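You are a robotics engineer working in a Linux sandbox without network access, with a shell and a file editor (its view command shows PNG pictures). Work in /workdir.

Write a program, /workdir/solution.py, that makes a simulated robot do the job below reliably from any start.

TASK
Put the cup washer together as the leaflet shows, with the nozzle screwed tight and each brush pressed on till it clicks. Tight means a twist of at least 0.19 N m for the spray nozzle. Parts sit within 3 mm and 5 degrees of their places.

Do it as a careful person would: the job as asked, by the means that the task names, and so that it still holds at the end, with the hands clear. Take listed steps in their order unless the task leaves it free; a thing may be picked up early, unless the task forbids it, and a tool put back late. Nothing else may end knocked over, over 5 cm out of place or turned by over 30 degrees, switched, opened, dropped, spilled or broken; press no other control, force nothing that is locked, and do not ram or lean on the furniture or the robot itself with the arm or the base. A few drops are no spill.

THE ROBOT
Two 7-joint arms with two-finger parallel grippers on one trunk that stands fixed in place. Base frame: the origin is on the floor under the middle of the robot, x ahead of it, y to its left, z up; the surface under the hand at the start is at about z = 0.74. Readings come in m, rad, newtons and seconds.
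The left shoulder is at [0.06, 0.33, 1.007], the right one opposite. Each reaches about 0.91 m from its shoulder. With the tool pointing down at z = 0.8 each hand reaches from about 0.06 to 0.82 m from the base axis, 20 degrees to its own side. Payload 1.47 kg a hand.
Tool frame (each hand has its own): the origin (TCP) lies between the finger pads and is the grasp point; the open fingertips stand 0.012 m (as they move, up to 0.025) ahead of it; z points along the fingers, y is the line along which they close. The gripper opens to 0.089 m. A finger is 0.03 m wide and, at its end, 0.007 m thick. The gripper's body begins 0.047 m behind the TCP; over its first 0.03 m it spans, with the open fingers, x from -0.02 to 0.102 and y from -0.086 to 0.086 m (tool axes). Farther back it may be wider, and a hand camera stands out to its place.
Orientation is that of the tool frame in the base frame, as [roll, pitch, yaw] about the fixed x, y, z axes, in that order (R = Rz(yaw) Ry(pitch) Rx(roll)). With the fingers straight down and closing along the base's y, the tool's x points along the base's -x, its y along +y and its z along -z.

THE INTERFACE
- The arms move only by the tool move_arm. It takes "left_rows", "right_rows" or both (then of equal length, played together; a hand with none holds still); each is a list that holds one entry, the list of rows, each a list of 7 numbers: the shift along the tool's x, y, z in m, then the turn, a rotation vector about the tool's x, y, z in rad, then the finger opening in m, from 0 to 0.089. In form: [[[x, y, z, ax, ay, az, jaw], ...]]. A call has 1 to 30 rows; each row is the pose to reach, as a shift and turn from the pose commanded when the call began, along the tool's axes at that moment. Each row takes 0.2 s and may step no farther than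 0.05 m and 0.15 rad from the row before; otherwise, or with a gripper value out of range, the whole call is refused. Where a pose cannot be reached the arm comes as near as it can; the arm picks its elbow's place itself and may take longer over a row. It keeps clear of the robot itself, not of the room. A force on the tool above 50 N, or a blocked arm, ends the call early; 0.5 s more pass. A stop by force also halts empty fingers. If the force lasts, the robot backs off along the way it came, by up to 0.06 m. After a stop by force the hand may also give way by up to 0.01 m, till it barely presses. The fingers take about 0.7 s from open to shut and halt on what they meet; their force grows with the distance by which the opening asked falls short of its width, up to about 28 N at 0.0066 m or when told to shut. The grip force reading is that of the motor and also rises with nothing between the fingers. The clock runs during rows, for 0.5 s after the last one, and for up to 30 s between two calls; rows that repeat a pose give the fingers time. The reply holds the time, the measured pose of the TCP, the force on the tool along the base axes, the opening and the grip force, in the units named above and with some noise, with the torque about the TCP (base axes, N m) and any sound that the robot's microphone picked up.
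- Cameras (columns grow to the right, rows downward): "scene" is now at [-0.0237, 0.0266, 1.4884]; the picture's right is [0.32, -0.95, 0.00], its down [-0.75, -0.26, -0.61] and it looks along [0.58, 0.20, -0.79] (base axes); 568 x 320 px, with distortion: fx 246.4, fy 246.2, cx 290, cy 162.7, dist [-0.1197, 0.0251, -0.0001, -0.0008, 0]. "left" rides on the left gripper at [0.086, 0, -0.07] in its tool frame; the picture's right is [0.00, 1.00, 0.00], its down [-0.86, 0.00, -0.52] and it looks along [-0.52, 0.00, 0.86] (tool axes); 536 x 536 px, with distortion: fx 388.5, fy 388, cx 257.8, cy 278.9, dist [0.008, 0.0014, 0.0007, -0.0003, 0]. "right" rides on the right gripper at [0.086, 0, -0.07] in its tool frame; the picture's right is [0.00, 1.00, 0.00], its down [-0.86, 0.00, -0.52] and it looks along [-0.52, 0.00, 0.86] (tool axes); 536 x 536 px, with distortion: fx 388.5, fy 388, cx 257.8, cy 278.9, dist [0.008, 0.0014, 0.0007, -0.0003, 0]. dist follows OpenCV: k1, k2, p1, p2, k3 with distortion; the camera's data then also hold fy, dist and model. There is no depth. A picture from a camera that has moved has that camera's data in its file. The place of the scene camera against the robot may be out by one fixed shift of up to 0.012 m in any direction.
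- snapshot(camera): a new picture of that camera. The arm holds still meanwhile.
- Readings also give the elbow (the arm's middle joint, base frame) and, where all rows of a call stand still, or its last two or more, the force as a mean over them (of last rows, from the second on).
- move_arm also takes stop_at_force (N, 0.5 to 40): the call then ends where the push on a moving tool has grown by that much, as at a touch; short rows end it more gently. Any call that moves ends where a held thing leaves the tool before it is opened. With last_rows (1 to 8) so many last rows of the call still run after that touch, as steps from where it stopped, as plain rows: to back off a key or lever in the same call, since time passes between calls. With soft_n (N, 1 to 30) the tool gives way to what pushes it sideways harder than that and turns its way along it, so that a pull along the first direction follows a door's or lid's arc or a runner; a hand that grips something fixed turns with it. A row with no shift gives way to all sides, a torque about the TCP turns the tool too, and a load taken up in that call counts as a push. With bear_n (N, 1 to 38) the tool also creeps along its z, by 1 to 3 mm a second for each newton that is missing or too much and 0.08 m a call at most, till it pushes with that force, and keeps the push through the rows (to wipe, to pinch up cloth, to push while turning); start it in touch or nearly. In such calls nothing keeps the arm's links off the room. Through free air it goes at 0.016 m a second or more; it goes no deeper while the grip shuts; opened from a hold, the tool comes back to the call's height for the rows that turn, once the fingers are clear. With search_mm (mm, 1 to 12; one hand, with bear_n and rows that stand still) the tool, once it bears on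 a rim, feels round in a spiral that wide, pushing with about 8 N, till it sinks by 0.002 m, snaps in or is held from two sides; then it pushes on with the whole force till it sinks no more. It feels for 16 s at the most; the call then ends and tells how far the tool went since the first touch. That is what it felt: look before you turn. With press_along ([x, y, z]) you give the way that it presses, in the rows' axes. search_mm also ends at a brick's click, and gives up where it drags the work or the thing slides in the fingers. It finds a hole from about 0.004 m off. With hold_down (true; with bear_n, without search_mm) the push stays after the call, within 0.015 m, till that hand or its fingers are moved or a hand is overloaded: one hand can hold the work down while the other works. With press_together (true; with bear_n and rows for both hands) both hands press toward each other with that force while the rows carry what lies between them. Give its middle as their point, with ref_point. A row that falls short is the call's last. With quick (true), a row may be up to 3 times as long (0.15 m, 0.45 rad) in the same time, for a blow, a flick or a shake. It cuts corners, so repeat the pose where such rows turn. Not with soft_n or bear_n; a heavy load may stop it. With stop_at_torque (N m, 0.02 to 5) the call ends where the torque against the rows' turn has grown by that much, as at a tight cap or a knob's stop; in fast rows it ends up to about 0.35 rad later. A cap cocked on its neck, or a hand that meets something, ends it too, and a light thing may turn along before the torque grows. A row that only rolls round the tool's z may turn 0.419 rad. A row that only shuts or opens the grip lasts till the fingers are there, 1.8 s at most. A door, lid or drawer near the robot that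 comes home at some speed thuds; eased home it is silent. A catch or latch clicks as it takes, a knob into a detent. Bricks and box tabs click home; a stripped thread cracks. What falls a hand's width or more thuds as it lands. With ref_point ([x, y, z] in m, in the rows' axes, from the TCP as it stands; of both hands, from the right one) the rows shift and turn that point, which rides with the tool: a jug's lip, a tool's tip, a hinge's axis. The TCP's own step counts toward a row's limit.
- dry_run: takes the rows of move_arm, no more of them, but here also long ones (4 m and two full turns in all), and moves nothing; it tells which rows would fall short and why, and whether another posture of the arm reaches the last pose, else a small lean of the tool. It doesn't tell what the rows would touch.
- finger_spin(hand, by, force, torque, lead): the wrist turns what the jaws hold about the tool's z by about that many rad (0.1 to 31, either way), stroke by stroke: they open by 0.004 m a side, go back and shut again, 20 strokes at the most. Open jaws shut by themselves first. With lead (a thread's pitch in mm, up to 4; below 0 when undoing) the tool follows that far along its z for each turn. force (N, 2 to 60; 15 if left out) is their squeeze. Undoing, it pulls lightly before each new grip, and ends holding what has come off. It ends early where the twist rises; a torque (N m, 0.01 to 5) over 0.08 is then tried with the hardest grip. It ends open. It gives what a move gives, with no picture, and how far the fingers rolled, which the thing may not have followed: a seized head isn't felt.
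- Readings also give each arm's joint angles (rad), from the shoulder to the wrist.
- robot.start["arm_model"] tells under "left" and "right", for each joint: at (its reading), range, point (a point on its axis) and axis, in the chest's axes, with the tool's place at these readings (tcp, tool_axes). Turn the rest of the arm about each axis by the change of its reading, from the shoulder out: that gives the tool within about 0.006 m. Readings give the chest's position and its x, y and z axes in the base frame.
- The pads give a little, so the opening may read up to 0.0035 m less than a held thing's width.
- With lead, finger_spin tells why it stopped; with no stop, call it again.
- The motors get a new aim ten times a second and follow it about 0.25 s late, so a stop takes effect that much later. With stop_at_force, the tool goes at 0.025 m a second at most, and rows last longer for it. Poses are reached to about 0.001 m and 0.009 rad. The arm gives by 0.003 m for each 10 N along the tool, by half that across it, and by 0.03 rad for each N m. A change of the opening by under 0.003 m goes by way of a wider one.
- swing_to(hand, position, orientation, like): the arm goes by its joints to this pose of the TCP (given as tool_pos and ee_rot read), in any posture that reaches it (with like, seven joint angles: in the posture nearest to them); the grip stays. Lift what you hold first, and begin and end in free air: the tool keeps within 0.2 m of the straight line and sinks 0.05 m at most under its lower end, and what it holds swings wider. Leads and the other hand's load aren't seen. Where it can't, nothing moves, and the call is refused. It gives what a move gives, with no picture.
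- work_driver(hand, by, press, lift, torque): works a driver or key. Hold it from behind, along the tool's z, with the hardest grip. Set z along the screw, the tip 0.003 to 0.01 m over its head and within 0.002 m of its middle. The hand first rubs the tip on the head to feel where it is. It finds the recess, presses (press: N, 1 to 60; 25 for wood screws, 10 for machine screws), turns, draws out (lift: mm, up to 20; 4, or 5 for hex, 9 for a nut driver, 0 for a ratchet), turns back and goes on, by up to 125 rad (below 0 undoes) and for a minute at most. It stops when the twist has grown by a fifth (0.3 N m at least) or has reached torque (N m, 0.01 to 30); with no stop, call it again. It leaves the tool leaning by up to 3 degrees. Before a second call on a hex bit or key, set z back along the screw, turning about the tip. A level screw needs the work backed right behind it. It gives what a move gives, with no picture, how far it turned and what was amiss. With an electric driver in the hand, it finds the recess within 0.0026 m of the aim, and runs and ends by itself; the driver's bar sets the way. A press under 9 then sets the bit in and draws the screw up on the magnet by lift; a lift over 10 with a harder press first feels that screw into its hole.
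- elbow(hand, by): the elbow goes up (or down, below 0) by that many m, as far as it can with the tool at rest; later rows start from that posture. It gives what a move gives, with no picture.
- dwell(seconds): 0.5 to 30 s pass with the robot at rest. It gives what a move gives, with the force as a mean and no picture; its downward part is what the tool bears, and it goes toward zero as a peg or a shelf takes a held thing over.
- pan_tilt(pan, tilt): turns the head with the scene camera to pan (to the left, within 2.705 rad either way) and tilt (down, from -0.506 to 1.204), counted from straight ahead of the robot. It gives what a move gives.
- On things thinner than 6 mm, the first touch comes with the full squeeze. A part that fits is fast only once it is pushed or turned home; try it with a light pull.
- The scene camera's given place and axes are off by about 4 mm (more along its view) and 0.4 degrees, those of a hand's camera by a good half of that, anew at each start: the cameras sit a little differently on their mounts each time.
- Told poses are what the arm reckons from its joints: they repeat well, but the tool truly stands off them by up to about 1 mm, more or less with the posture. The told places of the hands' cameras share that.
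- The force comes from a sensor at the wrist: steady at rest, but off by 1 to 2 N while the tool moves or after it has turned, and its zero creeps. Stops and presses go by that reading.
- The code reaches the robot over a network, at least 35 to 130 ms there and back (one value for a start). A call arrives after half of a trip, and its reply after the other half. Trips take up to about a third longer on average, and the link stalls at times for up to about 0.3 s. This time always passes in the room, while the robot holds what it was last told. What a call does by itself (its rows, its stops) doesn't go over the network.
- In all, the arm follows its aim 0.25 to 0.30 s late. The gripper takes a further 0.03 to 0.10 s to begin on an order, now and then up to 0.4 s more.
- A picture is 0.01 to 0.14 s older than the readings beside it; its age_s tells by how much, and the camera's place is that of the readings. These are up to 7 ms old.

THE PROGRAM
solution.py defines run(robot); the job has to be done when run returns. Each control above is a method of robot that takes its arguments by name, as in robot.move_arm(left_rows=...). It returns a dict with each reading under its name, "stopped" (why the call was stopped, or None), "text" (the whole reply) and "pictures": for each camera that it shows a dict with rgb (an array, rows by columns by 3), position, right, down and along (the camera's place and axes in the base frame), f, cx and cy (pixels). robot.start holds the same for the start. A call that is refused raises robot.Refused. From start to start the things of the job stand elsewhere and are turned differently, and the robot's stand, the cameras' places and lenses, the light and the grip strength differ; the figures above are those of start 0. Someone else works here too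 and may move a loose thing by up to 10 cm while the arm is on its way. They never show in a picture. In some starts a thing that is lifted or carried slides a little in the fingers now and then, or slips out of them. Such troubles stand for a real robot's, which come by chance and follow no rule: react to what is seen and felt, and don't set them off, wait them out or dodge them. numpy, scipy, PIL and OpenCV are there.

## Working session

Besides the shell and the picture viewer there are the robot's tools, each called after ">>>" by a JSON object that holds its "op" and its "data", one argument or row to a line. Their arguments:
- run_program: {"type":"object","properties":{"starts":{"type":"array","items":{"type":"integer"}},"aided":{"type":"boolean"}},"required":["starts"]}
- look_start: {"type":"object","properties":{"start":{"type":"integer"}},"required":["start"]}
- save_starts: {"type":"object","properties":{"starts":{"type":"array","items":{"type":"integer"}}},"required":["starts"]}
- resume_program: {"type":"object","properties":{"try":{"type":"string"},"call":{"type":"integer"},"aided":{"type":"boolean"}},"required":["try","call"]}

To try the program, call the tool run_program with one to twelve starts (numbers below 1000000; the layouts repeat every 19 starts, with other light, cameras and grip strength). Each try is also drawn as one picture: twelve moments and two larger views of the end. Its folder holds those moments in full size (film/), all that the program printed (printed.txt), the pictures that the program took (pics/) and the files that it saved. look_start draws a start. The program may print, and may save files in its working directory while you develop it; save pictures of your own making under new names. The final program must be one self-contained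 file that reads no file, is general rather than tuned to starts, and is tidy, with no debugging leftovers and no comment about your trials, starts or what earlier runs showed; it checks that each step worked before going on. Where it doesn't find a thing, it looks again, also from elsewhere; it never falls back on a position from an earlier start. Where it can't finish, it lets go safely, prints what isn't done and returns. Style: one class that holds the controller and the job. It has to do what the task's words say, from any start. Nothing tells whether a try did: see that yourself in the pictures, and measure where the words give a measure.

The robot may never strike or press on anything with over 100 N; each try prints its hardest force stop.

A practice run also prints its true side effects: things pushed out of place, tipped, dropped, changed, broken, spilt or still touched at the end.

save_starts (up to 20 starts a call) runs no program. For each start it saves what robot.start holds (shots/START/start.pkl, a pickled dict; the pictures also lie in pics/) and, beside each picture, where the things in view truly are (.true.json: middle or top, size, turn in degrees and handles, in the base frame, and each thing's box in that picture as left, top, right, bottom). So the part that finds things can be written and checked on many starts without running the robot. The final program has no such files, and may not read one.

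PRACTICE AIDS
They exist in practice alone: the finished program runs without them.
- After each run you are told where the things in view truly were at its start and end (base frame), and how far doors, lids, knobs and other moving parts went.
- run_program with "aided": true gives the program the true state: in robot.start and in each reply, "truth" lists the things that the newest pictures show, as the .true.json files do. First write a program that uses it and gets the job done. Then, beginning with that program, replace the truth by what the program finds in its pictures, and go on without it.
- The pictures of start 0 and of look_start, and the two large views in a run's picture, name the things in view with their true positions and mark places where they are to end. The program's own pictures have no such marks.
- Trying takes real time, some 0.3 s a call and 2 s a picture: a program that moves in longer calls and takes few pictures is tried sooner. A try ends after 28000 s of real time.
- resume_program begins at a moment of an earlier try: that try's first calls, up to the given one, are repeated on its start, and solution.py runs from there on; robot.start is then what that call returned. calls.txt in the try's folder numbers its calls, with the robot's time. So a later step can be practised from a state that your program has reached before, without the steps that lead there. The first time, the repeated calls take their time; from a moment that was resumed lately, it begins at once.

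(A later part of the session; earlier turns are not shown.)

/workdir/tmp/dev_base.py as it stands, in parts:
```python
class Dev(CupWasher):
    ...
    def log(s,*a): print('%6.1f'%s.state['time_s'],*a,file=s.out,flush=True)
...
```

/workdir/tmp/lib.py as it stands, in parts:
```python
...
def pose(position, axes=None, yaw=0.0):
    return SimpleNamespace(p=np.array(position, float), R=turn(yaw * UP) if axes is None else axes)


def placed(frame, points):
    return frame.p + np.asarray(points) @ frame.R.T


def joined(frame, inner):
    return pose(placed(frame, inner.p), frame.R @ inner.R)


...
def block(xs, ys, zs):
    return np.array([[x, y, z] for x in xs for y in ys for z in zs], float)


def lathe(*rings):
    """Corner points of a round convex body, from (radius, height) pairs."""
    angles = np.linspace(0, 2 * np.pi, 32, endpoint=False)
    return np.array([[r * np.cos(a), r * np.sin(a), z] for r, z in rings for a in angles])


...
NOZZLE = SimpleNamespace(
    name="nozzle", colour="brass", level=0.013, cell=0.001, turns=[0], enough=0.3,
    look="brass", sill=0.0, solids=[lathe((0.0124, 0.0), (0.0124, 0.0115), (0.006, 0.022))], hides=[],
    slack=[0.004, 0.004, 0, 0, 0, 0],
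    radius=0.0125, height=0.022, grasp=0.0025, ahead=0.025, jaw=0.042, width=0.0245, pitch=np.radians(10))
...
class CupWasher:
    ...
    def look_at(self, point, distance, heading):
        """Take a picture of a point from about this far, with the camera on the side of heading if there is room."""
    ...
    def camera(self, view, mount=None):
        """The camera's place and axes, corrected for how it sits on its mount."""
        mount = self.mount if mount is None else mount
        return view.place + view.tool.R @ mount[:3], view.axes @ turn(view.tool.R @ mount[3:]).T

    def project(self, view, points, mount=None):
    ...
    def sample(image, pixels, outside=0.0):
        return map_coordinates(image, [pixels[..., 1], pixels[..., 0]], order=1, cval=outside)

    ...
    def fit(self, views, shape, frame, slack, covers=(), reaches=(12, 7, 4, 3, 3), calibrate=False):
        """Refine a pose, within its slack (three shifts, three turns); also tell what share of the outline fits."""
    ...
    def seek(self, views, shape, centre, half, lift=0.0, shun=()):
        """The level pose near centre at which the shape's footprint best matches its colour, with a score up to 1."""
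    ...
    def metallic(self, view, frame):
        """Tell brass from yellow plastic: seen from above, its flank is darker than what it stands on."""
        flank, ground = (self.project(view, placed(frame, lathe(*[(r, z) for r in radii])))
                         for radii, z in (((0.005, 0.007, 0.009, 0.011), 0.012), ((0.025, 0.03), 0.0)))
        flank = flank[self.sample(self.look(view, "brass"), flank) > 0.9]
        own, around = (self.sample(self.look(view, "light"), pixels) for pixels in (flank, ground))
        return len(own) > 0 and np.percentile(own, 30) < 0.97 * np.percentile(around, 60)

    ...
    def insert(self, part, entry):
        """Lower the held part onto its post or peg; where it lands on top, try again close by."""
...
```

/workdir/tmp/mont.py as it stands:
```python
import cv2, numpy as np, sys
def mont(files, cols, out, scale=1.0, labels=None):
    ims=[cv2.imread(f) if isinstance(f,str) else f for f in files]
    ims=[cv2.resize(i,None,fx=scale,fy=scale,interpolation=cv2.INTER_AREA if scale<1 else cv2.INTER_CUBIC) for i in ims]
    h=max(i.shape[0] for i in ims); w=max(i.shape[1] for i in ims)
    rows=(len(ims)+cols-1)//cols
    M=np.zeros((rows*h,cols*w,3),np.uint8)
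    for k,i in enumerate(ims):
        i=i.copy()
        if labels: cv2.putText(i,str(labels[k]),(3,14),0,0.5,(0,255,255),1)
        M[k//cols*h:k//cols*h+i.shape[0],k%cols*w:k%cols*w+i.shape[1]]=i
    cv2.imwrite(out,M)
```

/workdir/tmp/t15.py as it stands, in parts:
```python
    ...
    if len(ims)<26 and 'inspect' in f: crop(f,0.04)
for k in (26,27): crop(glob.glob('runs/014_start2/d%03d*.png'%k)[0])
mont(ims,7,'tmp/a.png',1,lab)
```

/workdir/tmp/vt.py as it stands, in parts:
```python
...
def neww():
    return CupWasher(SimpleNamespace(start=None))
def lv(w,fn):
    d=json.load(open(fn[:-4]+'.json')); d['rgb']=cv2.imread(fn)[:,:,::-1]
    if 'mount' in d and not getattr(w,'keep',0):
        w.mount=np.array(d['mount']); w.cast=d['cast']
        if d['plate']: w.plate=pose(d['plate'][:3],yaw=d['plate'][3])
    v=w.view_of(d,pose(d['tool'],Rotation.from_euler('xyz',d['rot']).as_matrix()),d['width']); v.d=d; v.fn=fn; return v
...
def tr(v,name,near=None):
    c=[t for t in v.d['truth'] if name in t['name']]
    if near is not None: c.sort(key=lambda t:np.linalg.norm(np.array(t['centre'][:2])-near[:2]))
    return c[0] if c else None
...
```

```bash
cd /workdir && python - <<'E'
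import sys,glob; sys.path.insert(0,'tmp'); from mont import *
f=[sorted(glob.glob(f'runs/017_start{s}/film/*.png'))[-1] for s in (12,17,18,3)]
ims=[cv2.imread(x) for x in f]; print(ims[0].shape)
mont([i[:,:int(i.shape[1]*0.7)] for i in ims],2,'tmp/a.png',1.4,[x[5:] for x in f])
E
```

```text
(400, 640, 3)
```

View /workdir/tmp/a.png

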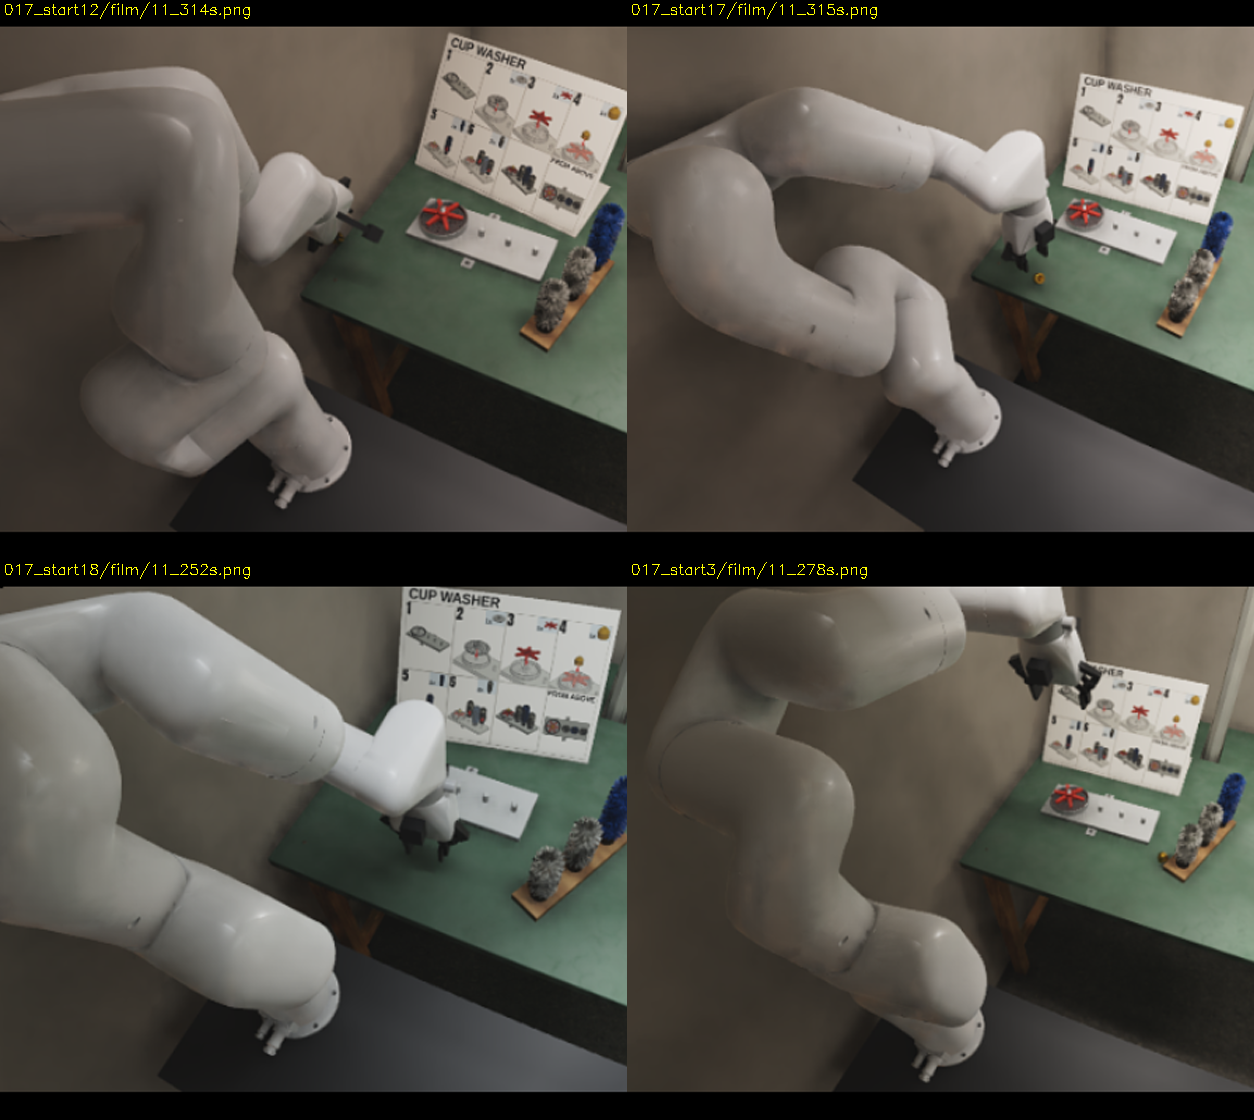

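```bash
cd /workdir && cat > tmp/t17.py <<'E'
import sys,time; sys.path.insert(0,'tmp')
from vt import *
w=neww()
G=lambda r,ks:[glob.glob(f'runs/{r}/d%03d*.png'%k)[0] for k in ks]
sets=[]
for r in sorted(glob.glob('runs/017*')):
    for k in range(5):
        fs=sorted(glob.glob(f'{r}/d*_F{k}_look_at.png'))
        if len(fs)==4 and not ('start3' in r and k>2): sets.append(fs[1:])
sets+=[G('014_start6',(33,34,40)),sorted(glob.glob('runs/016_start15/d*T000_look_at.png')),sorted(glob.glob('runs/016_start8/d*T000_look_at.png'))]
BORE=SimpleNamespace(look='dark',sill=-1,solids=[lathe((0.0053,0))],hides=[])
def meet(rays):
    A=[np.eye(3)-np.outer(d,d)/(d@d) for o,d in rays]
    return np.linalg.solve(sum(A),sum(a@o for a,(o,d) in zip(A,rays)))
def ori(V,m):
    steps=np.arange(-0.008,0.00801,0.0002); best=(-1,None)
    for z in np.arange(0.005,0.0151,0.001):
        grid=m+block(steps,steps,[z]).reshape(len(steps),len(steps),3); C=[]
        for v in V:
            patch=np.log(w.sample(v.rgb[...,:2].mean(2),w.project(v,grid))+6); core=cv2.GaussianBlur(patch,(0,0),3)
            rim=[np.roll(core,(int(round(13*np.cos(a))),int(round(13*np.sin(a)))),(0,1)) for a in np.arange(12)*np.pi/6]
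            C.append((np.min(rim,0)-core)*(np.hypot(steps[:,None],steps[None,:])<0.005))
        C=np.min(C,0); i=np.unravel_index(C.argmax(),C.shape)
        if C[i]>best[0]: best=(C[i],grid[i])
    return best
ims=[]
for fs in sets:
    V=[lv(w,f) for f in fs]; t=tr(V[0],'nozzle'); c=np.array(t['centre']); rays=[]
    for v in V:
        v.looks['dark']=np.float32(-np.log(v.rgb[...,:2].mean(2)+6))
        f=w.seek([v],NOZZLE,c,0.05,c[2]-0.751); o=w.camera(v)[0]; rays.append((o,f.p+[0,0,0.013]-o))
    m=meet(rays); t0=time.time(); res=[]
    for T,H in [(180,0)]+[(T,h) for T in (128,90) for h in range(0,360,30)]:
        R=Rotation.from_euler('ZY',[H,T],degrees=True).as_matrix(); st=pose(m-0.009*R[:,2],R)
        U=[v for v in V if (st.p-v.place)@R[:,2]>0.25*np.linalg.norm(st.p-v.place)]
        if not U: continue
        f=w.fit(U,BORE,st,[0.004]*3+[0.2]*3,reaches=(10,7,4,3,2)); f.U=U; f.s=f.quality*len(U)**0.5; res.append(f)
    res.sort(key=lambda f:-f.s); a=res[0].R[:,2]; oth=[f for f in res if f.R[:,2]@a<0.85]
    D=lambda f:'T%.0f H%.0f q%.2f n%d'%(np.degrees(np.arccos(f.R[2,2])),np.degrees(np.arctan2(f.R[1,2],f.R[0,2])),f.quality,len(f.U))
    o=ori(V,m)
    print(fs[0][9:22].ljust(14),'%3d'%t['tilt'],'tri',np.round((m-c)*1000),'fit',np.round((res[0].p+0.011*a-c)*1000),D(res[0]),'|',D(oth[0]),'| ori %.2f'%o[0],np.round((o[1]-c)*1000) if t['tilt']==0 else '')
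    row=[]
    for v in V:
        px=w.project(v,c); im=np.uint8(255*(v.rgb[:,:,::-1]/255)**0.7); k=1.5; o=px-48
        im=cv2.warpAffine(np.ascontiguousarray(im),np.array([[k,0,-o[0]*k],[0,k,-o[1]*k]]),(144,144),flags=cv2.INTER_CUBIC)
        if any(v is u for u in res[0].U):
            for p in w.project(v,placed(res[0],lathe((0.0053,0),(0.0122,0)))): cv2.circle(im,tuple(np.int32((p-o)*k*16)),10,(0,255,0),-1,cv2.LINE_AA,4)
        ims.append(im)
mont(ims,9,'tmp/a.png')
E
python tmp/t17.py
```

```text
start1/d026_F  180 tri [ 0. -1.  8.] fit [ 0. -1. -2.] T180 H24 q0.97 n3 | T136 H-177 q0.70 n3 | ori -0.00 
start12/d023_  128 tri [-2. -1.  3.] fit [ 1. -0.  1.] T126 H-9 q1.00 n2 | T79 H-94 q0.54 n2 | ori 0.04 
start12/d028_  128 tri [-1. -0.  5.] fit [ 1. -1.  1.] T127 H-12 q0.98 n2 | T130 H61 q0.62 n1 | ori -0.00 
start12/d033_  128 tri [ 0. -3.  2.] fit [2. 0. 2.] T124 H72 q0.78 n2 | T124 H-32 q0.55 n2 | ori -0.00 
start12/d038_   89 tri [-0.  1.  5.] fit [1. 5. 9.] T71 H54 q0.86 n1 | T92 H-51 q0.68 n1 | ori -0.00 
start17/d024_  128 tri [-1.  2.  3.] fit [1. 0. 0.] T134 H-53 q0.86 n2 | T78 H-138 q0.92 n1 | ori -0.00 
start17/d029_  128 tri [-1.  2.  2.] fit [ 0. -0.  2.] T125 H-64 q0.82 n2 | T85 H-154 q0.72 n1 | ori -0.00 
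start17/d034_   89 tri [ 1. -1.  4.] fit [-1.  0.  5.] T83 H110 q1.00 n1 | T128 H23 q0.67 n2 | ori -0.00 
start17/d039_   89 tri [-1. -2.  3.] fit [-0.  1.  4.] T86 H72 q1.00 n1 | T109 H165 q0.44 n3 | ori 0.00 
start18/d025_  128 tri [ 1. -2.  3.] fit [-0.  1.  1.] T127 H108 q0.99 n2 | T131 H58 q0.62 n2 | ori -0.00 
start18/d030_   89 tri [-0. -2.  4.] fit [-1. -0.  4.] T84 H91 q0.90 n1 | T111 H22 q0.40 n2 | ori -0.00 
start18/d035_    0 tri [-0. -0.  1.] fit [-2. -3. -1.] T94 H121 q0.67 n1 | T94 H-23 q0.65 n1 | ori 0.40 [-0. -0. 12.]
start3/d025_F    0 tri [ 1. -0.  1.] fit [-1. -3. -1.] T94 H119 q0.73 n1 | T128 H-179 q0.42 n3 | ori 0.46 [ 1.  0. 12.]
start3/d030_F    0 tri [-0. -0. -0.] fit [-1. -2. -3.] T95 H120 q0.76 n1 | T129 H-171 q0.38 n3 | ori 0.41 [ 0.  0. 12.]
start3/d035_F   42 tri [-1.  0.  2.] fit [-6.  1.  2.] T120 H175 q0.46 n3 | T107 H13 q0.44 n3 | ori 0.01 
start6/d033_n  180 tri [-0.  1. 10.] fit [-0. -1.  2.] T172 H-103 q1.00 n3 | T144 H-164 q0.82 n3 | ori 0.03 
start15/d037_    0 tri [ 1. -1.  1.] fit [ 2. -1. -4.] T95 H124 q0.69 n2 | T131 H7 q0.47 n2 | ori 0.43 [ 0. -0. 12.]
start8/d024_T    0 tri [ 1. -0.  1.] fit [ 2. -1. -4.] T95 H129 q0.67 n2 | T120 H92 q0.41 n2 | ori 0.26 [ 0.  1. 11.]
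```

View /workdir/tmp/a.png

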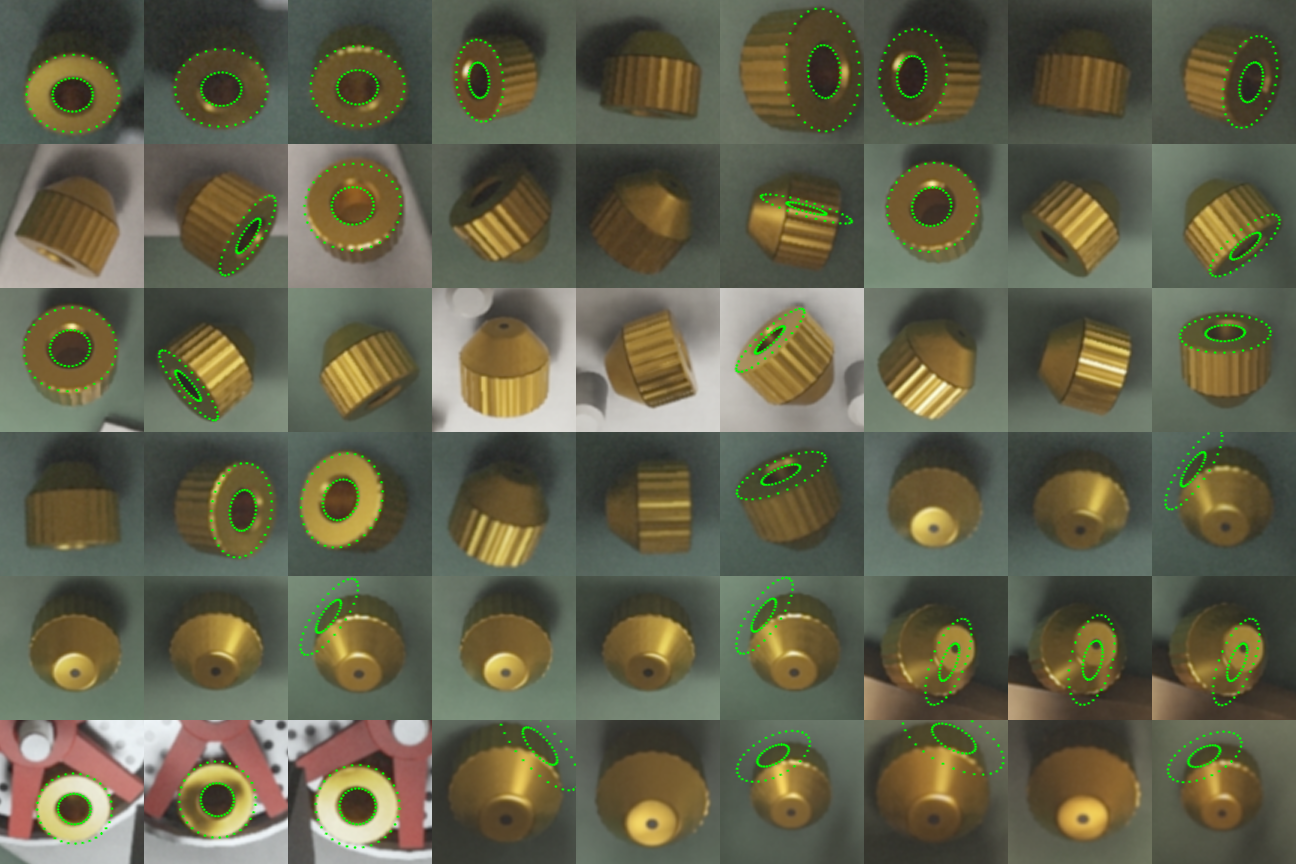

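```bash
cd /workdir && python - <<'E'
import sys,glob; sys.path.insert(0,'tmp'); from mont import *
f=sorted(glob.glob('runs/014_start11/d*tall_held.png'))[:4]+sorted(glob.glob('runs/014_start1/d*short_held.png'))[:4]
mont([np.uint8(255*(cv2.imread(x)[::-1,::-1]/255)**0.7) for x in f],4,'tmp/a.png',0.66,[x[9:] for x in f])
E
```

```text
(no output)
```

View /workdir/tmp/a.png

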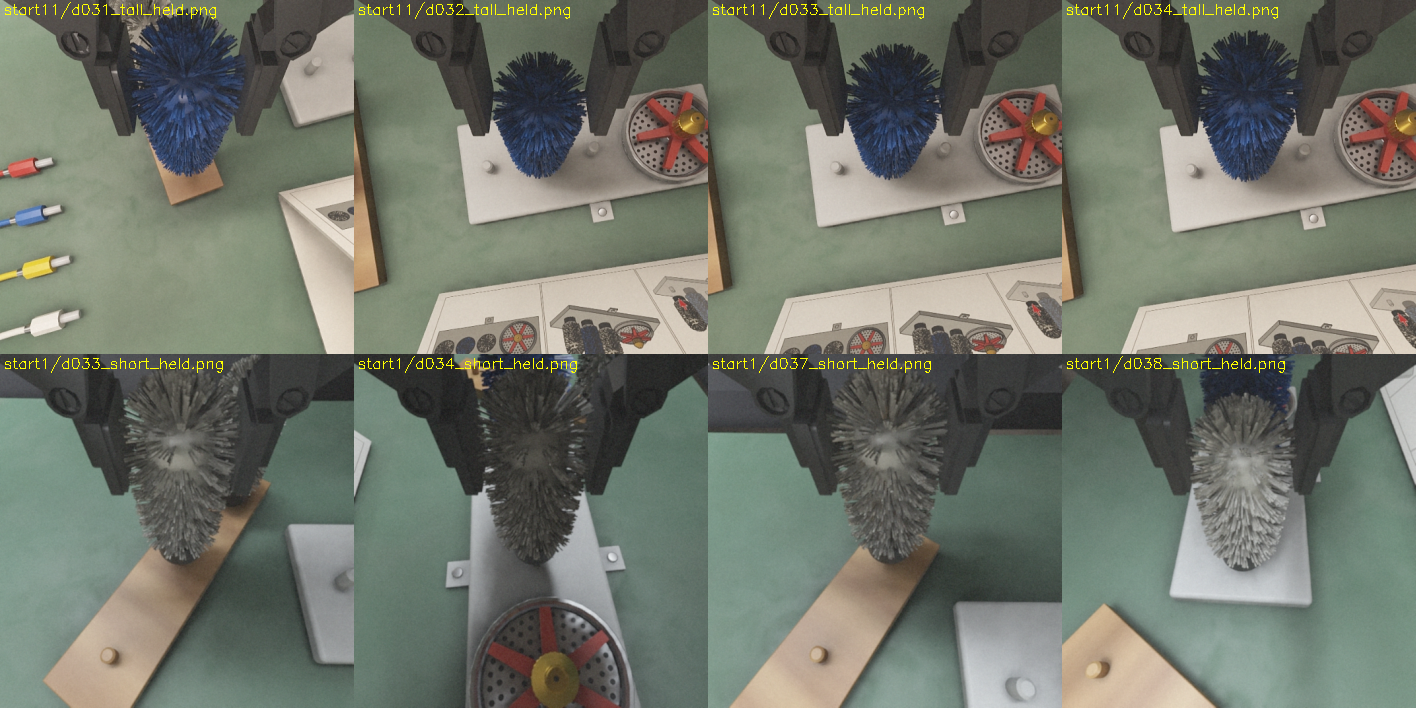

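```bash
cd /workdir && cat > tmp/t18.py <<'E'
import sys,time; sys.path.insert(0,'tmp')
from vt import *
w=neww()
def tex(v):
    g=np.log(v.rgb.mean(2)+6); h=g-cv2.GaussianBlur(g,(0,0),4); return np.float32(h/np.sqrt(cv2.GaussianBlur(h*h,(0,0),8)+1e-4))
slides=np.arange(-0.02,0.04,0.0005)
out=[]
for r in sorted(glob.glob('runs/014*')+glob.glob('runs/013*')):
    ref=None
    for f in sorted(glob.glob(f'{r}/d*_tall_held.png')+glob.glob(f'{r}/d*_short_held.png')):
        v=lv(w,f); H=0.16 if 'tall' in f else 0.125; hold=pose(v.d['hold'][0],np.array(v.d['hold'][1])); fr=joined(v.tool,hold)
        t=tr(v,'tall' if 'tall' in f else 'short',fr.p); s=(fr.p[2]+H/2-t['centre'][2])*1000; v.tex=tex(v)
        if ref is None or ref[1]!=v.d['hold']: ref=(v,v.d['hold'],s); continue
        row=[]
        for R in (0.014,0.018,0.022):
            pts=lathe(*[(R,H-z) for z in np.arange(0.008,0.06,0.0005)]) if 0 else None
            ang=np.radians(np.arange(-40,41,1.5)); d=hold.R.T@[1,0,0]; a0=np.arctan2(d[1],d[0])
            pts=np.array([[R*np.cos(a+a0),R*np.sin(a+a0),H-z] for a in ang for z in np.arange(0.008,0.06,0.0005)])
            A=w.sample(ref[0].tex,w.project(ref[0],placed(joined(ref[0].tool,hold),pts)))
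            C=np.array([np.corrcoef(A,w.sample(v.tex,w.project(v,placed(fr,pts-[0,0,x]))))[0,1] for x in slides]); i=C.argmax()
            row.append('%5.1f c%.2f n%.2f'%(slides[i]*1000,C[i],C[np.abs(slides-slides[i])>0.006].max()))
        out.append((abs(s-ref[2])>2,C[i],'%s %s true %5.1f | '%(r[9:],f.split('/')[-1][:10],s-ref[2])+' | '.join(row)))
for o in out:
    if o[0] or o[1]<0.45: print(o[2])
print(len(out),np.percentile([o[1] for o in out],[10,50]))
E
python tmp/t18.py; cat > tmp/t19.py <<'E'
import sys,time; sys.path.insert(0,'tmp')
from vt import *
w=neww(); up=[];dn=[]
for f in sorted(glob.glob('runs/01[3-7]*/d*_nozzle_*.png')+glob.glob('runs/01[67]*/d*_[FT]*look_at.png')):
    v=lv(w,f); t=tr(v,'nozzle')
    if not t: continue
    c=np.array(t['centre']); px=w.project(v,c)
    if np.linalg.norm(c-v.place)>0.215 or px.min()<30 or px.max()>500: continue
    steps=np.arange(-0.008,0.00801,0.0002); grid=c+block(steps,steps,[0.012]).reshape(len(steps),len(steps),3)
    patch=np.log(w.sample(v.rgb[...,:2].mean(2),w.project(v,grid))+6); core=cv2.GaussianBlur(patch,(0,0),3)
    rim=[np.roll(core,(int(round(13*np.cos(a))),int(round(13*np.sin(a)))),(0,1)) for a in np.arange(12)*np.pi/6]
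    C=((np.min(rim,0)-core)*(np.hypot(steps[:,None],steps[None,:])<0.005)).max()
    (up if t['tilt']<10 else dn).append((round(float(C),2),f[5:-4],t['tilt']))
print(len(up),len(dn)); print(sorted(up)[:8]); print(sorted(dn)[-12:])
E
python tmp/t19.py
```

```text
start0 d039_short true   0.2 |   1.0 c0.40 n0.13 |   1.0 c0.37 n0.13 |   1.0 c0.41 n0.13
start10 d034_short true  -0.2 |   0.0 c0.42 n0.07 |   0.0 c0.36 n0.04 |   0.0 c0.28 n0.07
start10 d038_short true  -0.2 |  -0.5 c0.40 n0.12 |   0.0 c0.31 n0.08 |  -0.5 c0.37 n0.09
start1 d034_short true   0.3 |  -0.5 c0.40 n0.06 |  -0.5 c0.41 n0.10 |  -0.5 c0.36 n0.08
start1 d038_short true  12.3 |  11.5 c0.17 n0.16 |  11.0 c0.15 n0.12 |  11.0 c0.25 n0.08
start1 d042_short true  -0.4 |  -0.5 c0.25 n0.14 |  -1.0 c0.22 n0.15 |  -0.5 c0.34 n0.11
start11 d032_tall_ true  25.2 |  21.5 c0.22 n0.07 |  19.5 c0.21 n0.08 |  17.5 c0.16 n0.10
start11 d033_tall_ true  19.0 |  32.5 c0.12 n0.09 |  13.0 c0.16 n0.09 |  11.5 c0.13 n0.07
start11 d034_tall_ true  10.2 |   6.5 c0.12 n0.05 |   5.0 c0.18 n0.09 |   3.5 c0.14 n0.12
start11 d038_short true  -0.6 |  16.5 c0.10 n0.10 |  36.5 c0.09 n0.09 |  -4.5 c0.10 n0.04
start12 d037_short true   0.6 |  -0.5 c0.46 n0.08 |  -0.5 c0.45 n0.08 |  -0.5 c0.36 n0.09
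start12 d041_short true   0.5 |   0.5 c0.31 n0.10 |   0.5 c0.28 n0.08 |   0.0 c0.31 n0.10
start13 d038_short true  -0.0 |   1.0 c0.19 n0.13 |  -0.5 c0.13 n0.12 |   0.0 c0.18 n0.17
start3 d030_tall_ true  -0.2 |  -1.0 c0.55 n0.24 |  -1.5 c0.47 n0.14 |  -1.5 c0.37 n0.21
start3 d034_short true   0.0 | -13.5 c0.07 n0.05 |   7.5 c0.07 n0.06 |   5.5 c0.09 n0.07
start3 d038_short true   0.9 |   1.0 c0.37 n0.08 |   1.0 c0.33 n0.10 |   1.0 c0.33 n0.07
start4 d036_short true  -0.1 |  -0.5 c0.52 n0.12 |  -0.5 c0.52 n0.08 |  -0.5 c0.43 n0.07
start4 d040_short true   0.0 |  -0.5 c0.31 n0.14 |  -1.0 c0.26 n0.07 |  -1.0 c0.30 n0.13
start5 d035_tall_ true   0.3 |   0.0 c0.49 n0.10 |   0.0 c0.44 n0.09 |   0.0 c0.39 n0.08
start5 d039_short true   0.9 |  10.5 c0.06 n0.05 |  12.5 c0.07 n0.07 |  23.0 c0.10 n0.08
start7 d035_short true  -0.2 |  14.5 c0.13 n0.12 |  13.5 c0.14 n0.13 |  12.5 c0.11 n0.10
start7 d039_short true   0.2 |  -1.0 c0.27 n0.09 |  -1.0 c0.31 n0.07 |  -1.0 c0.33 n0.12
start8 d033_short true   0.1 |   0.5 c0.32 n0.08 |   0.5 c0.29 n0.06 |   0.5 c0.25 n0.10
start8 d037_short true   0.2 |  -1.0 c0.31 n0.11 |  -0.5 c0.26 n0.08 |  -1.0 c0.34 n0.12
start9 d038_short true  -1.1 |  10.5 c0.10 n0.06 |  10.5 c0.12 n0.06 |   2.5 c0.09 n0.06
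40 [0.11 0.37]
139 88
[(0.25, '014_start8/d020_nozzle_inspect', 0), (0.26, '016_start8/d022_nozzle_inspect', 0), (0.26, '016_start8/d024_T000_look_at', 0), (0.27, '015_start15/d021_nozzle_inspect', 0), (0.28, '016_start15/d029_nozzle_inspect', 0), (0.29, '016_start15/d028_nozzle_inspect', 0), (0.3, '014_start2/d025_nozzle_held', 0), (0.32, '014_start4/d025_nozzle_held', 0)]
[(0.07, '014_start6/d108_nozzle_inspect', 180), (0.08, '017_start17/d040_F3_look_at', 89), (0.09, '014_start6/d064_nozzle_inspect', 180), (0.09, '014_start6/d080_nozzle_inspect', 180), (0.09, '014_start6/d084_nozzle_inspect', 180), (0.09, '017_start1/d026_F0_look_at', 180), (0.09, '017_start17/d035_F2_look_at', 89), (0.1, '014_start2/d027_nozzle_inspect', 180), (0.1, '016_start16/d032_T075_look_at', 128), (0.11, '014_start6/d033_nozzle_inspect', 180), (0.11, '017_start17/d039_F3_look_at', 89), (0.12, '017_start1/d028_F0_look_at', 180)]
```

```bash
cd /workdir && for r in 014_start4 014_start6 014_start7 017_start1 016_start15; do echo == $r; awk '/STEP put_on_post star/{f=1} /STEP screw_on|nozzle_/{f=0} f' runs/$r/log.txt | grep -E 'take|held |peck|inserted|inspect .*done|SETB' | tail -n +3| sed 's/array//g; s/s -1.00//; s/(.err., //' | cut -c1-150|head -12; done; for r in 014_start2 014_start4 014_start6 014_start7; do grep -B4 'strainer is not seated' runs/$r/log.txt | grep -E 'meas|done'| sed 's/array//g'| cut -c1-150; done; grep -h -A1 -E 'inserted (tall|short)' runs/014*/log.txt | grep -c snap;  grep -h -E 'inserted (tall|short)' runs/014*/log.txt | cut -c8-120 | head -8; grep -h -B1 -A0 snap runs/014_start3/log.txt | cut -c1-150; grep -c bear_n runs/014_start{3,4,7,8,9}/calls.txt
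```

```text
== 014_start4
  89.0 inspect 0.0005 done=False star [0.4935 0.1469 0.7399] yaw 4.3 tilt 0.8 q 0.96  ([-0.5, -0.2, -0.1]), 5.0, 0)
  89.0 take star [0.4935 0.1469 0.7399] yaw 4.3 tilt 0.8 q 0.96  ([-0.5, -0.2, -0.1]), 5.0, 0)
  95.6   pic 19 star_held [0.494 0.147 0.807] hd 15 tilt 0 J3 0.22
  95.6 held star [0.4937 0.1466 0.771 ] yaw 4.6 tilt 0.2 q 0.91  ([-0.3, -0.3, -1. ]), 5.0, 0)
 100.2   pic 20 star_held [0.675 0.302 0.851] hd 40 tilt 1 J3 0.04
 100.2 held star [0.6746 0.3023 0.8149] yaw 30.2 tilt 0.3 q 0.86  ([-0.4, -0.6, -1.1]), 30.0, 0)
 104.7    peck [ 0.3 -0.6 24.5]
 109.7    peck [ 1.6  0.1 26.1]
 114.5    peck [ 1.7  1.5 26.5]
 119.8    peck [-0.8  1.  25.1]
 127.5 inserted star [-0.8 -0.3  0.5] tool [-0.8 -0.3] F [2.7, 0.5, 0.8]
 130.1 inspect 0.0000 done=True star [0.6749 0.3027 0.7758] yaw 26.9 tilt 0.3 q 0.73  ([-0.1, -0.2, -0.2]), 27.0, 0)
== 014_start6
  90.8 take star [0.5171 0.2547 0.7395] yaw 54.7 tilt 0.5 q 0.97  ([-2. , -0.3, -0.5]), -5.0, 0)
  97.8   pic 18 star_held [0.516 0.254 0.807] hd 15 tilt 0 J3 0.14
  97.8 held star [0.5168 0.2541 0.7719] yaw 54.6 tilt 0.1 q 0.96  ([-1.2,  0.1, -0.1]), -5.0, 0)
 102.0   pic 19 star_held [0.624 0.403 0.851] hd -10 tilt 0 J3 0.10
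 102.0 held star [0.6239 0.4021 0.8157] yaw 29.8 tilt 0.6 q 0.92  ([-1.1,  0.2, -0.3]), -30.0, 0)
 106.4    peck [ 0.6  0.2 25.5]
 112.9    peck [ 2.4 -0.3 25.6]
 118.1    peck [ 0.8  1.4 26.3]
 128.1 inserted star [-0.2  0.5  0.5] tool [-0.3 -0.4] F [1.7, -3.6, 1.1]
 131.5 inspect 0.0000 done=True star [0.6241 0.4034 0.7765] yaw 29.4 tilt 0.2 q 0.89  ([-0.9, -0.5,  0.5]), -31.0, 0)
== 014_start7
  87.5 take star [0.4998 0.2019 0.7404] yaw 3.2 tilt 0.9 q 0.97  ([-1.2,  0.8,  0.4]), 3.0, 0)
  94.2   pic 18 star_held [0.5   0.201 0.808] hd 15 tilt 0 J3 0.18
  94.2 held star [0.4997 0.2019 0.772 ] yaw 3.5 tilt 0.5 q 0.97  ([-1.3,  0.8, -0. ]), 4.0, 0)
  98.4   pic 19 star_held [0.625 0.355 0.851] hd 42 tilt 0 J3 0.01
  98.4 held star [0.6239 0.3545 0.8142] yaw 30.3 tilt 0.5 q 0.91  ([-1. ,  0.6, -0.8]), 30.0, 0)
 102.6    peck [ 0.5 -0.4 25.9]
 107.6    peck [ 2.9  0.7 27.6]
 112.4    peck [ 1.8  0.9 27.1]
 117.5    peck [-0.3  1.  26. ]
 124.1 inserted star [-1.  -0.7  0.6] tool [-1.2 -0.2] F [0.9, 0.1, 0.6]
 126.7 inspect 0.0000 done=True star [0.6236 0.3546 0.7759] yaw 31.3 tilt 0.7 q 0.75  ([-0.3,  1.6, -0.1]), 31.0, 0)
== 017_start1
  85.5 inspect 0.0001 done=False star [0.3624 0.1642 0.7393] yaw 47.8 tilt 1.1 q 0.89  ([ 0.5, -0.7, -0.7]), 48.0, 0)
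  85.5 take star [0.3624 0.1642 0.7393] yaw 47.8 tilt 1.1 q 0.89  ([ 0.5, -0.7, -0.7]), 48.0, 0)
  92.4   pic 18 star_held [0.362 0.164 0.807] hd 120 tilt 0 J3 0.13
  92.4 held star [0.3631 0.1647 0.7712] yaw 47.9 tilt 0.8 q 0.78  ([ 1.1, -1.2, -0.8]), 48.0, 0)
  96.8   pic 19 star_held [0.524 0.302 0.851] hd 102 tilt 1 J3 -0.09
  96.8 held star [0.5253 0.3011 0.815 ] yaw 30.1 tilt 0.3 q 0.79  ([ 1.3, -2.9, -2. ]), 30.0, 1)
  98.0   pic 20 star_held [0.525 0.303 0.851] hd 102 tilt 1 J3 -0.09
  98.0 held star [0.5261 0.3028 0.8152] yaw 30.2 tilt 0.3 q 0.77  ([ 1. , -2.2, -1.8]), 30.0, 1)
 102.5    peck [ 0.3 -0.4 24.7]
 107.4    peck [ 2.7  0.4 26.2]
 112.5    peck [ 1.4  1.6 26.4]
 117.5    peck [-1.3  1.7 26.1]
== 016_start15
  86.2 inspect 0.0094 done=False star [0.4386 0.2642 0.7401] yaw 29.4 tilt 1.0 q 0.98  ([-0.4, -0.7,  0.1]), 29.0, 0)
  87.7 inspect 0.0001 done=False star [0.4387 0.2641 0.7402] yaw 29.4 tilt 1.1 q 0.97  ([-0.4, -0.8,  0.2]), 29.0, 0)
  89.4 inspect 0.0000 done=False star [0.4387 0.2641 0.74  ] yaw 29.4 tilt 0.8 q 0.99  ([-0.4, -0.8, -0. ]), 29.0, 0)
  89.4 take star [0.4387 0.2641 0.74  ] yaw 29.4 tilt 0.8 q 0.99  ([-0.4, -0.8, -0. ]), 29.0, 0)
  96.0   pic 20 star_held [0.438 0.264 0.807] hd 15 tilt 0 J3 0.19
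  96.0 held star [0.439  0.2644 0.7712] yaw 29.2 tilt 0.6 q 0.96  ([-0.1, -0.6, -0.8]), 29.0, 0)
 100.1   pic 21 star_held [0.625 0.303 0.852] hd 16 tilt 1 J3 0.16
 100.1 held star [0.6246 0.3024 0.8159] yaw 29.9 tilt 0.1 q 0.87  ([-0.4, -0.6, -0.1]), 30.0, 1)
 105.9 inserted star [-0.1 -0.5 -0.3] tool [-0.2  0.5] F [0.0, 0.2, 0.3]
 109.6 inspect 0.0000 done=False star [0.6252 0.3021 0.776 ] yaw 26.8 tilt 1.3 q 0.82  ([-0.8, -0.7,  0. ]), 26.0, 0)
 109.6 SETBACK the star is not seated on the post
 112.2 inspect 0.0000 done=False star [0.6259 0.3021 0.7762] yaw 26.8 tilt 1.5 q 0.83  ([-0.1, -0.7,  0.2]), 26.0, 0)
  74.4      meas [ 0.2 -1.7  1.5] q0.66
  74.4      meas [-1.3  2.7  7.9] q0.68
  74.4 inspect 0.0021 done=False strainer [0.5748 0.4058 0.7679] yaw -0.0 tilt 5.4 q 0.68 s -1.00 ('err', ([0.6, 2. , 7.8]), 127.0, 0)
  76.0      meas [-0.  -1.6  1.5] q0.65
  76.0      meas [-1.4  2.3  8.2] q0.69
  76.0 inspect 0.0027 done=False strainer [0.6738 0.3048 0.7682] yaw -0.1 tilt 5.3 q 0.69 s -1.00 ('err', ([-0.5,  2. ,  8.2]), -73.0, 0)
  79.3      meas [ 0.1 -1.5  1.6] q0.67
  79.3      meas [-1.   2.5  8.4] q0.68
  79.3 inspect 0.0032 done=False strainer [0.6229 0.4049 0.7684] yaw -0.1 tilt 5.4 q 0.68 s -1.00 ('err', ([-1.3,  2.1,  8.4]), 73.0, 0)
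  76.5      meas [ 0.1 -0.9  1.6] q0.66
  76.5      meas [-1.6  2.1  8.7] q0.69
  76.5 inspect 0.0026 done=False strainer [0.6233 0.3568 0.7687] yaw -0.1 tilt 5.3 q 0.69 s -1.00 ('err', ([-1. ,  3. ,  8.6]), 106.0, 0)
14
inserted tall brush [ 0.1 -0.6  5.9] tool [0.1 0.7] F [-0.4, -0.1, 0.1]
inserted short brush [-1.5  0.7  0.1] tool [ 0.5 -1.6] F [-3.1, 2.1, -0.5]
inserted short brush [-0.9 -1.5  0. ] tool [1.4 1. ] F [-2.1, -1.4, -0.9]
inserted tall brush [-4.8  1.3  2.3] tool [-4.7 -0.4] F [-2.6, 0.1, 5.7]
inserted short brush [ 0.1 -1.3  0.2] tool [-1.3  0.2] F [-0.5, -1.8, -1.1]
inserted short brush [-0.3  0.4  0.7] tool [-0.4  0.2] F [-1.1, 1.8, 4.5]
inserted tall brush [ 1.5  0.3 -0.1] tool [ 1.5 -0.2] F [2.6, -1.0, 2.4]
inserted short brush [-0.3 -0.4 -0.2] tool [-0.4 -0.3] F [0.8, 0.1, -1.8]
 332.1 inserted tall brush [-0.3 -0.1  0.4] tool [-0.3  0.1] F [-0.5, -0.7, 2.9]
 333.9   ! move_arm ['heard: snap'] [0.6745 0.2076 0.8938] w 0.0488 tq -0.01
--
 362.7 held short brush [0.6762 0.2654 0.7866] yaw 70.1 tilt 0.4 q -1.00 s -1.00 ('err', array([ 0.8, -0.4,  0.1]), 160.0, 0)
 367.5   ! move_arm ['heard: snap'] [0.6755 0.264  0.86  ] w 0.0488 tq 0.03
--
 400.1 inserted short brush [0.9 1.  1. ] tool [-0.8 -1. ] F [-0.7, 2.3, 4.0]
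 401.9   ! move_arm ['heard: snap'] [0.6754 0.15   0.8586] w 0.0488 tq -0.04
runs/014_start3/calls.txt:0
runs/014_start4/calls.txt:0
runs/014_start7/calls.txt:0
runs/014_start8/calls.txt:0
runs/014_start9/calls.txt:0
```

```bash
cd /workdir && cat > tmp/t20.py <<'E'
import sys,time; sys.path.insert(0,'tmp')
from vt import *
w=neww(); ims=[];lab=[]
fs=[]
for r in sorted(glob.glob('runs/017*')):
    for k in range(5):
        a=sorted(glob.glob(f'{r}/d*_F{k}_*.png'))
        if len(a)>=5 and not ('start3' in r and k>2): fs+=[a[0],a[-1]]
fs+=[glob.glob('runs/014_start2/d%03d*.png'%k)[0] for k in (29,32,33,34)]+sorted(glob.glob('runs/014_start6/d*nozzle_overview.png'))[:1]
for f in fs:
    v=lv(w,f); t=tr(v,'nozzle')
    if not t: continue
    c=np.array(t['centre']); px=w.project(v,c)
    a=w.seek([v],NOZZLE,c,0.04); b=w.seek([v],NOZZLE,v.place+0.4*v.axes[2],0.35,shun=[a.p])
    im=cv2.warpAffine(cv2.imread(f),np.array([[2.5,0,70-2.5*px[0]],[0,2.5,70-2.5*px[1]]]),(140,140),flags=cv2.INTER_CUBIC)
    cv2.putText(im,'other %.2f %d'%(b.score,w.metallic(v,b)),(3,134),0,0.5,(0,255,255))
    ims.append(im); lab.append('%d s%.2f m%d'%(t['tilt'],a.score,w.metallic(v,a)))
mont(ims,9,'tmp/a.png',1,lab)
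E
python tmp/t20.py
```

```text
(no output)
```

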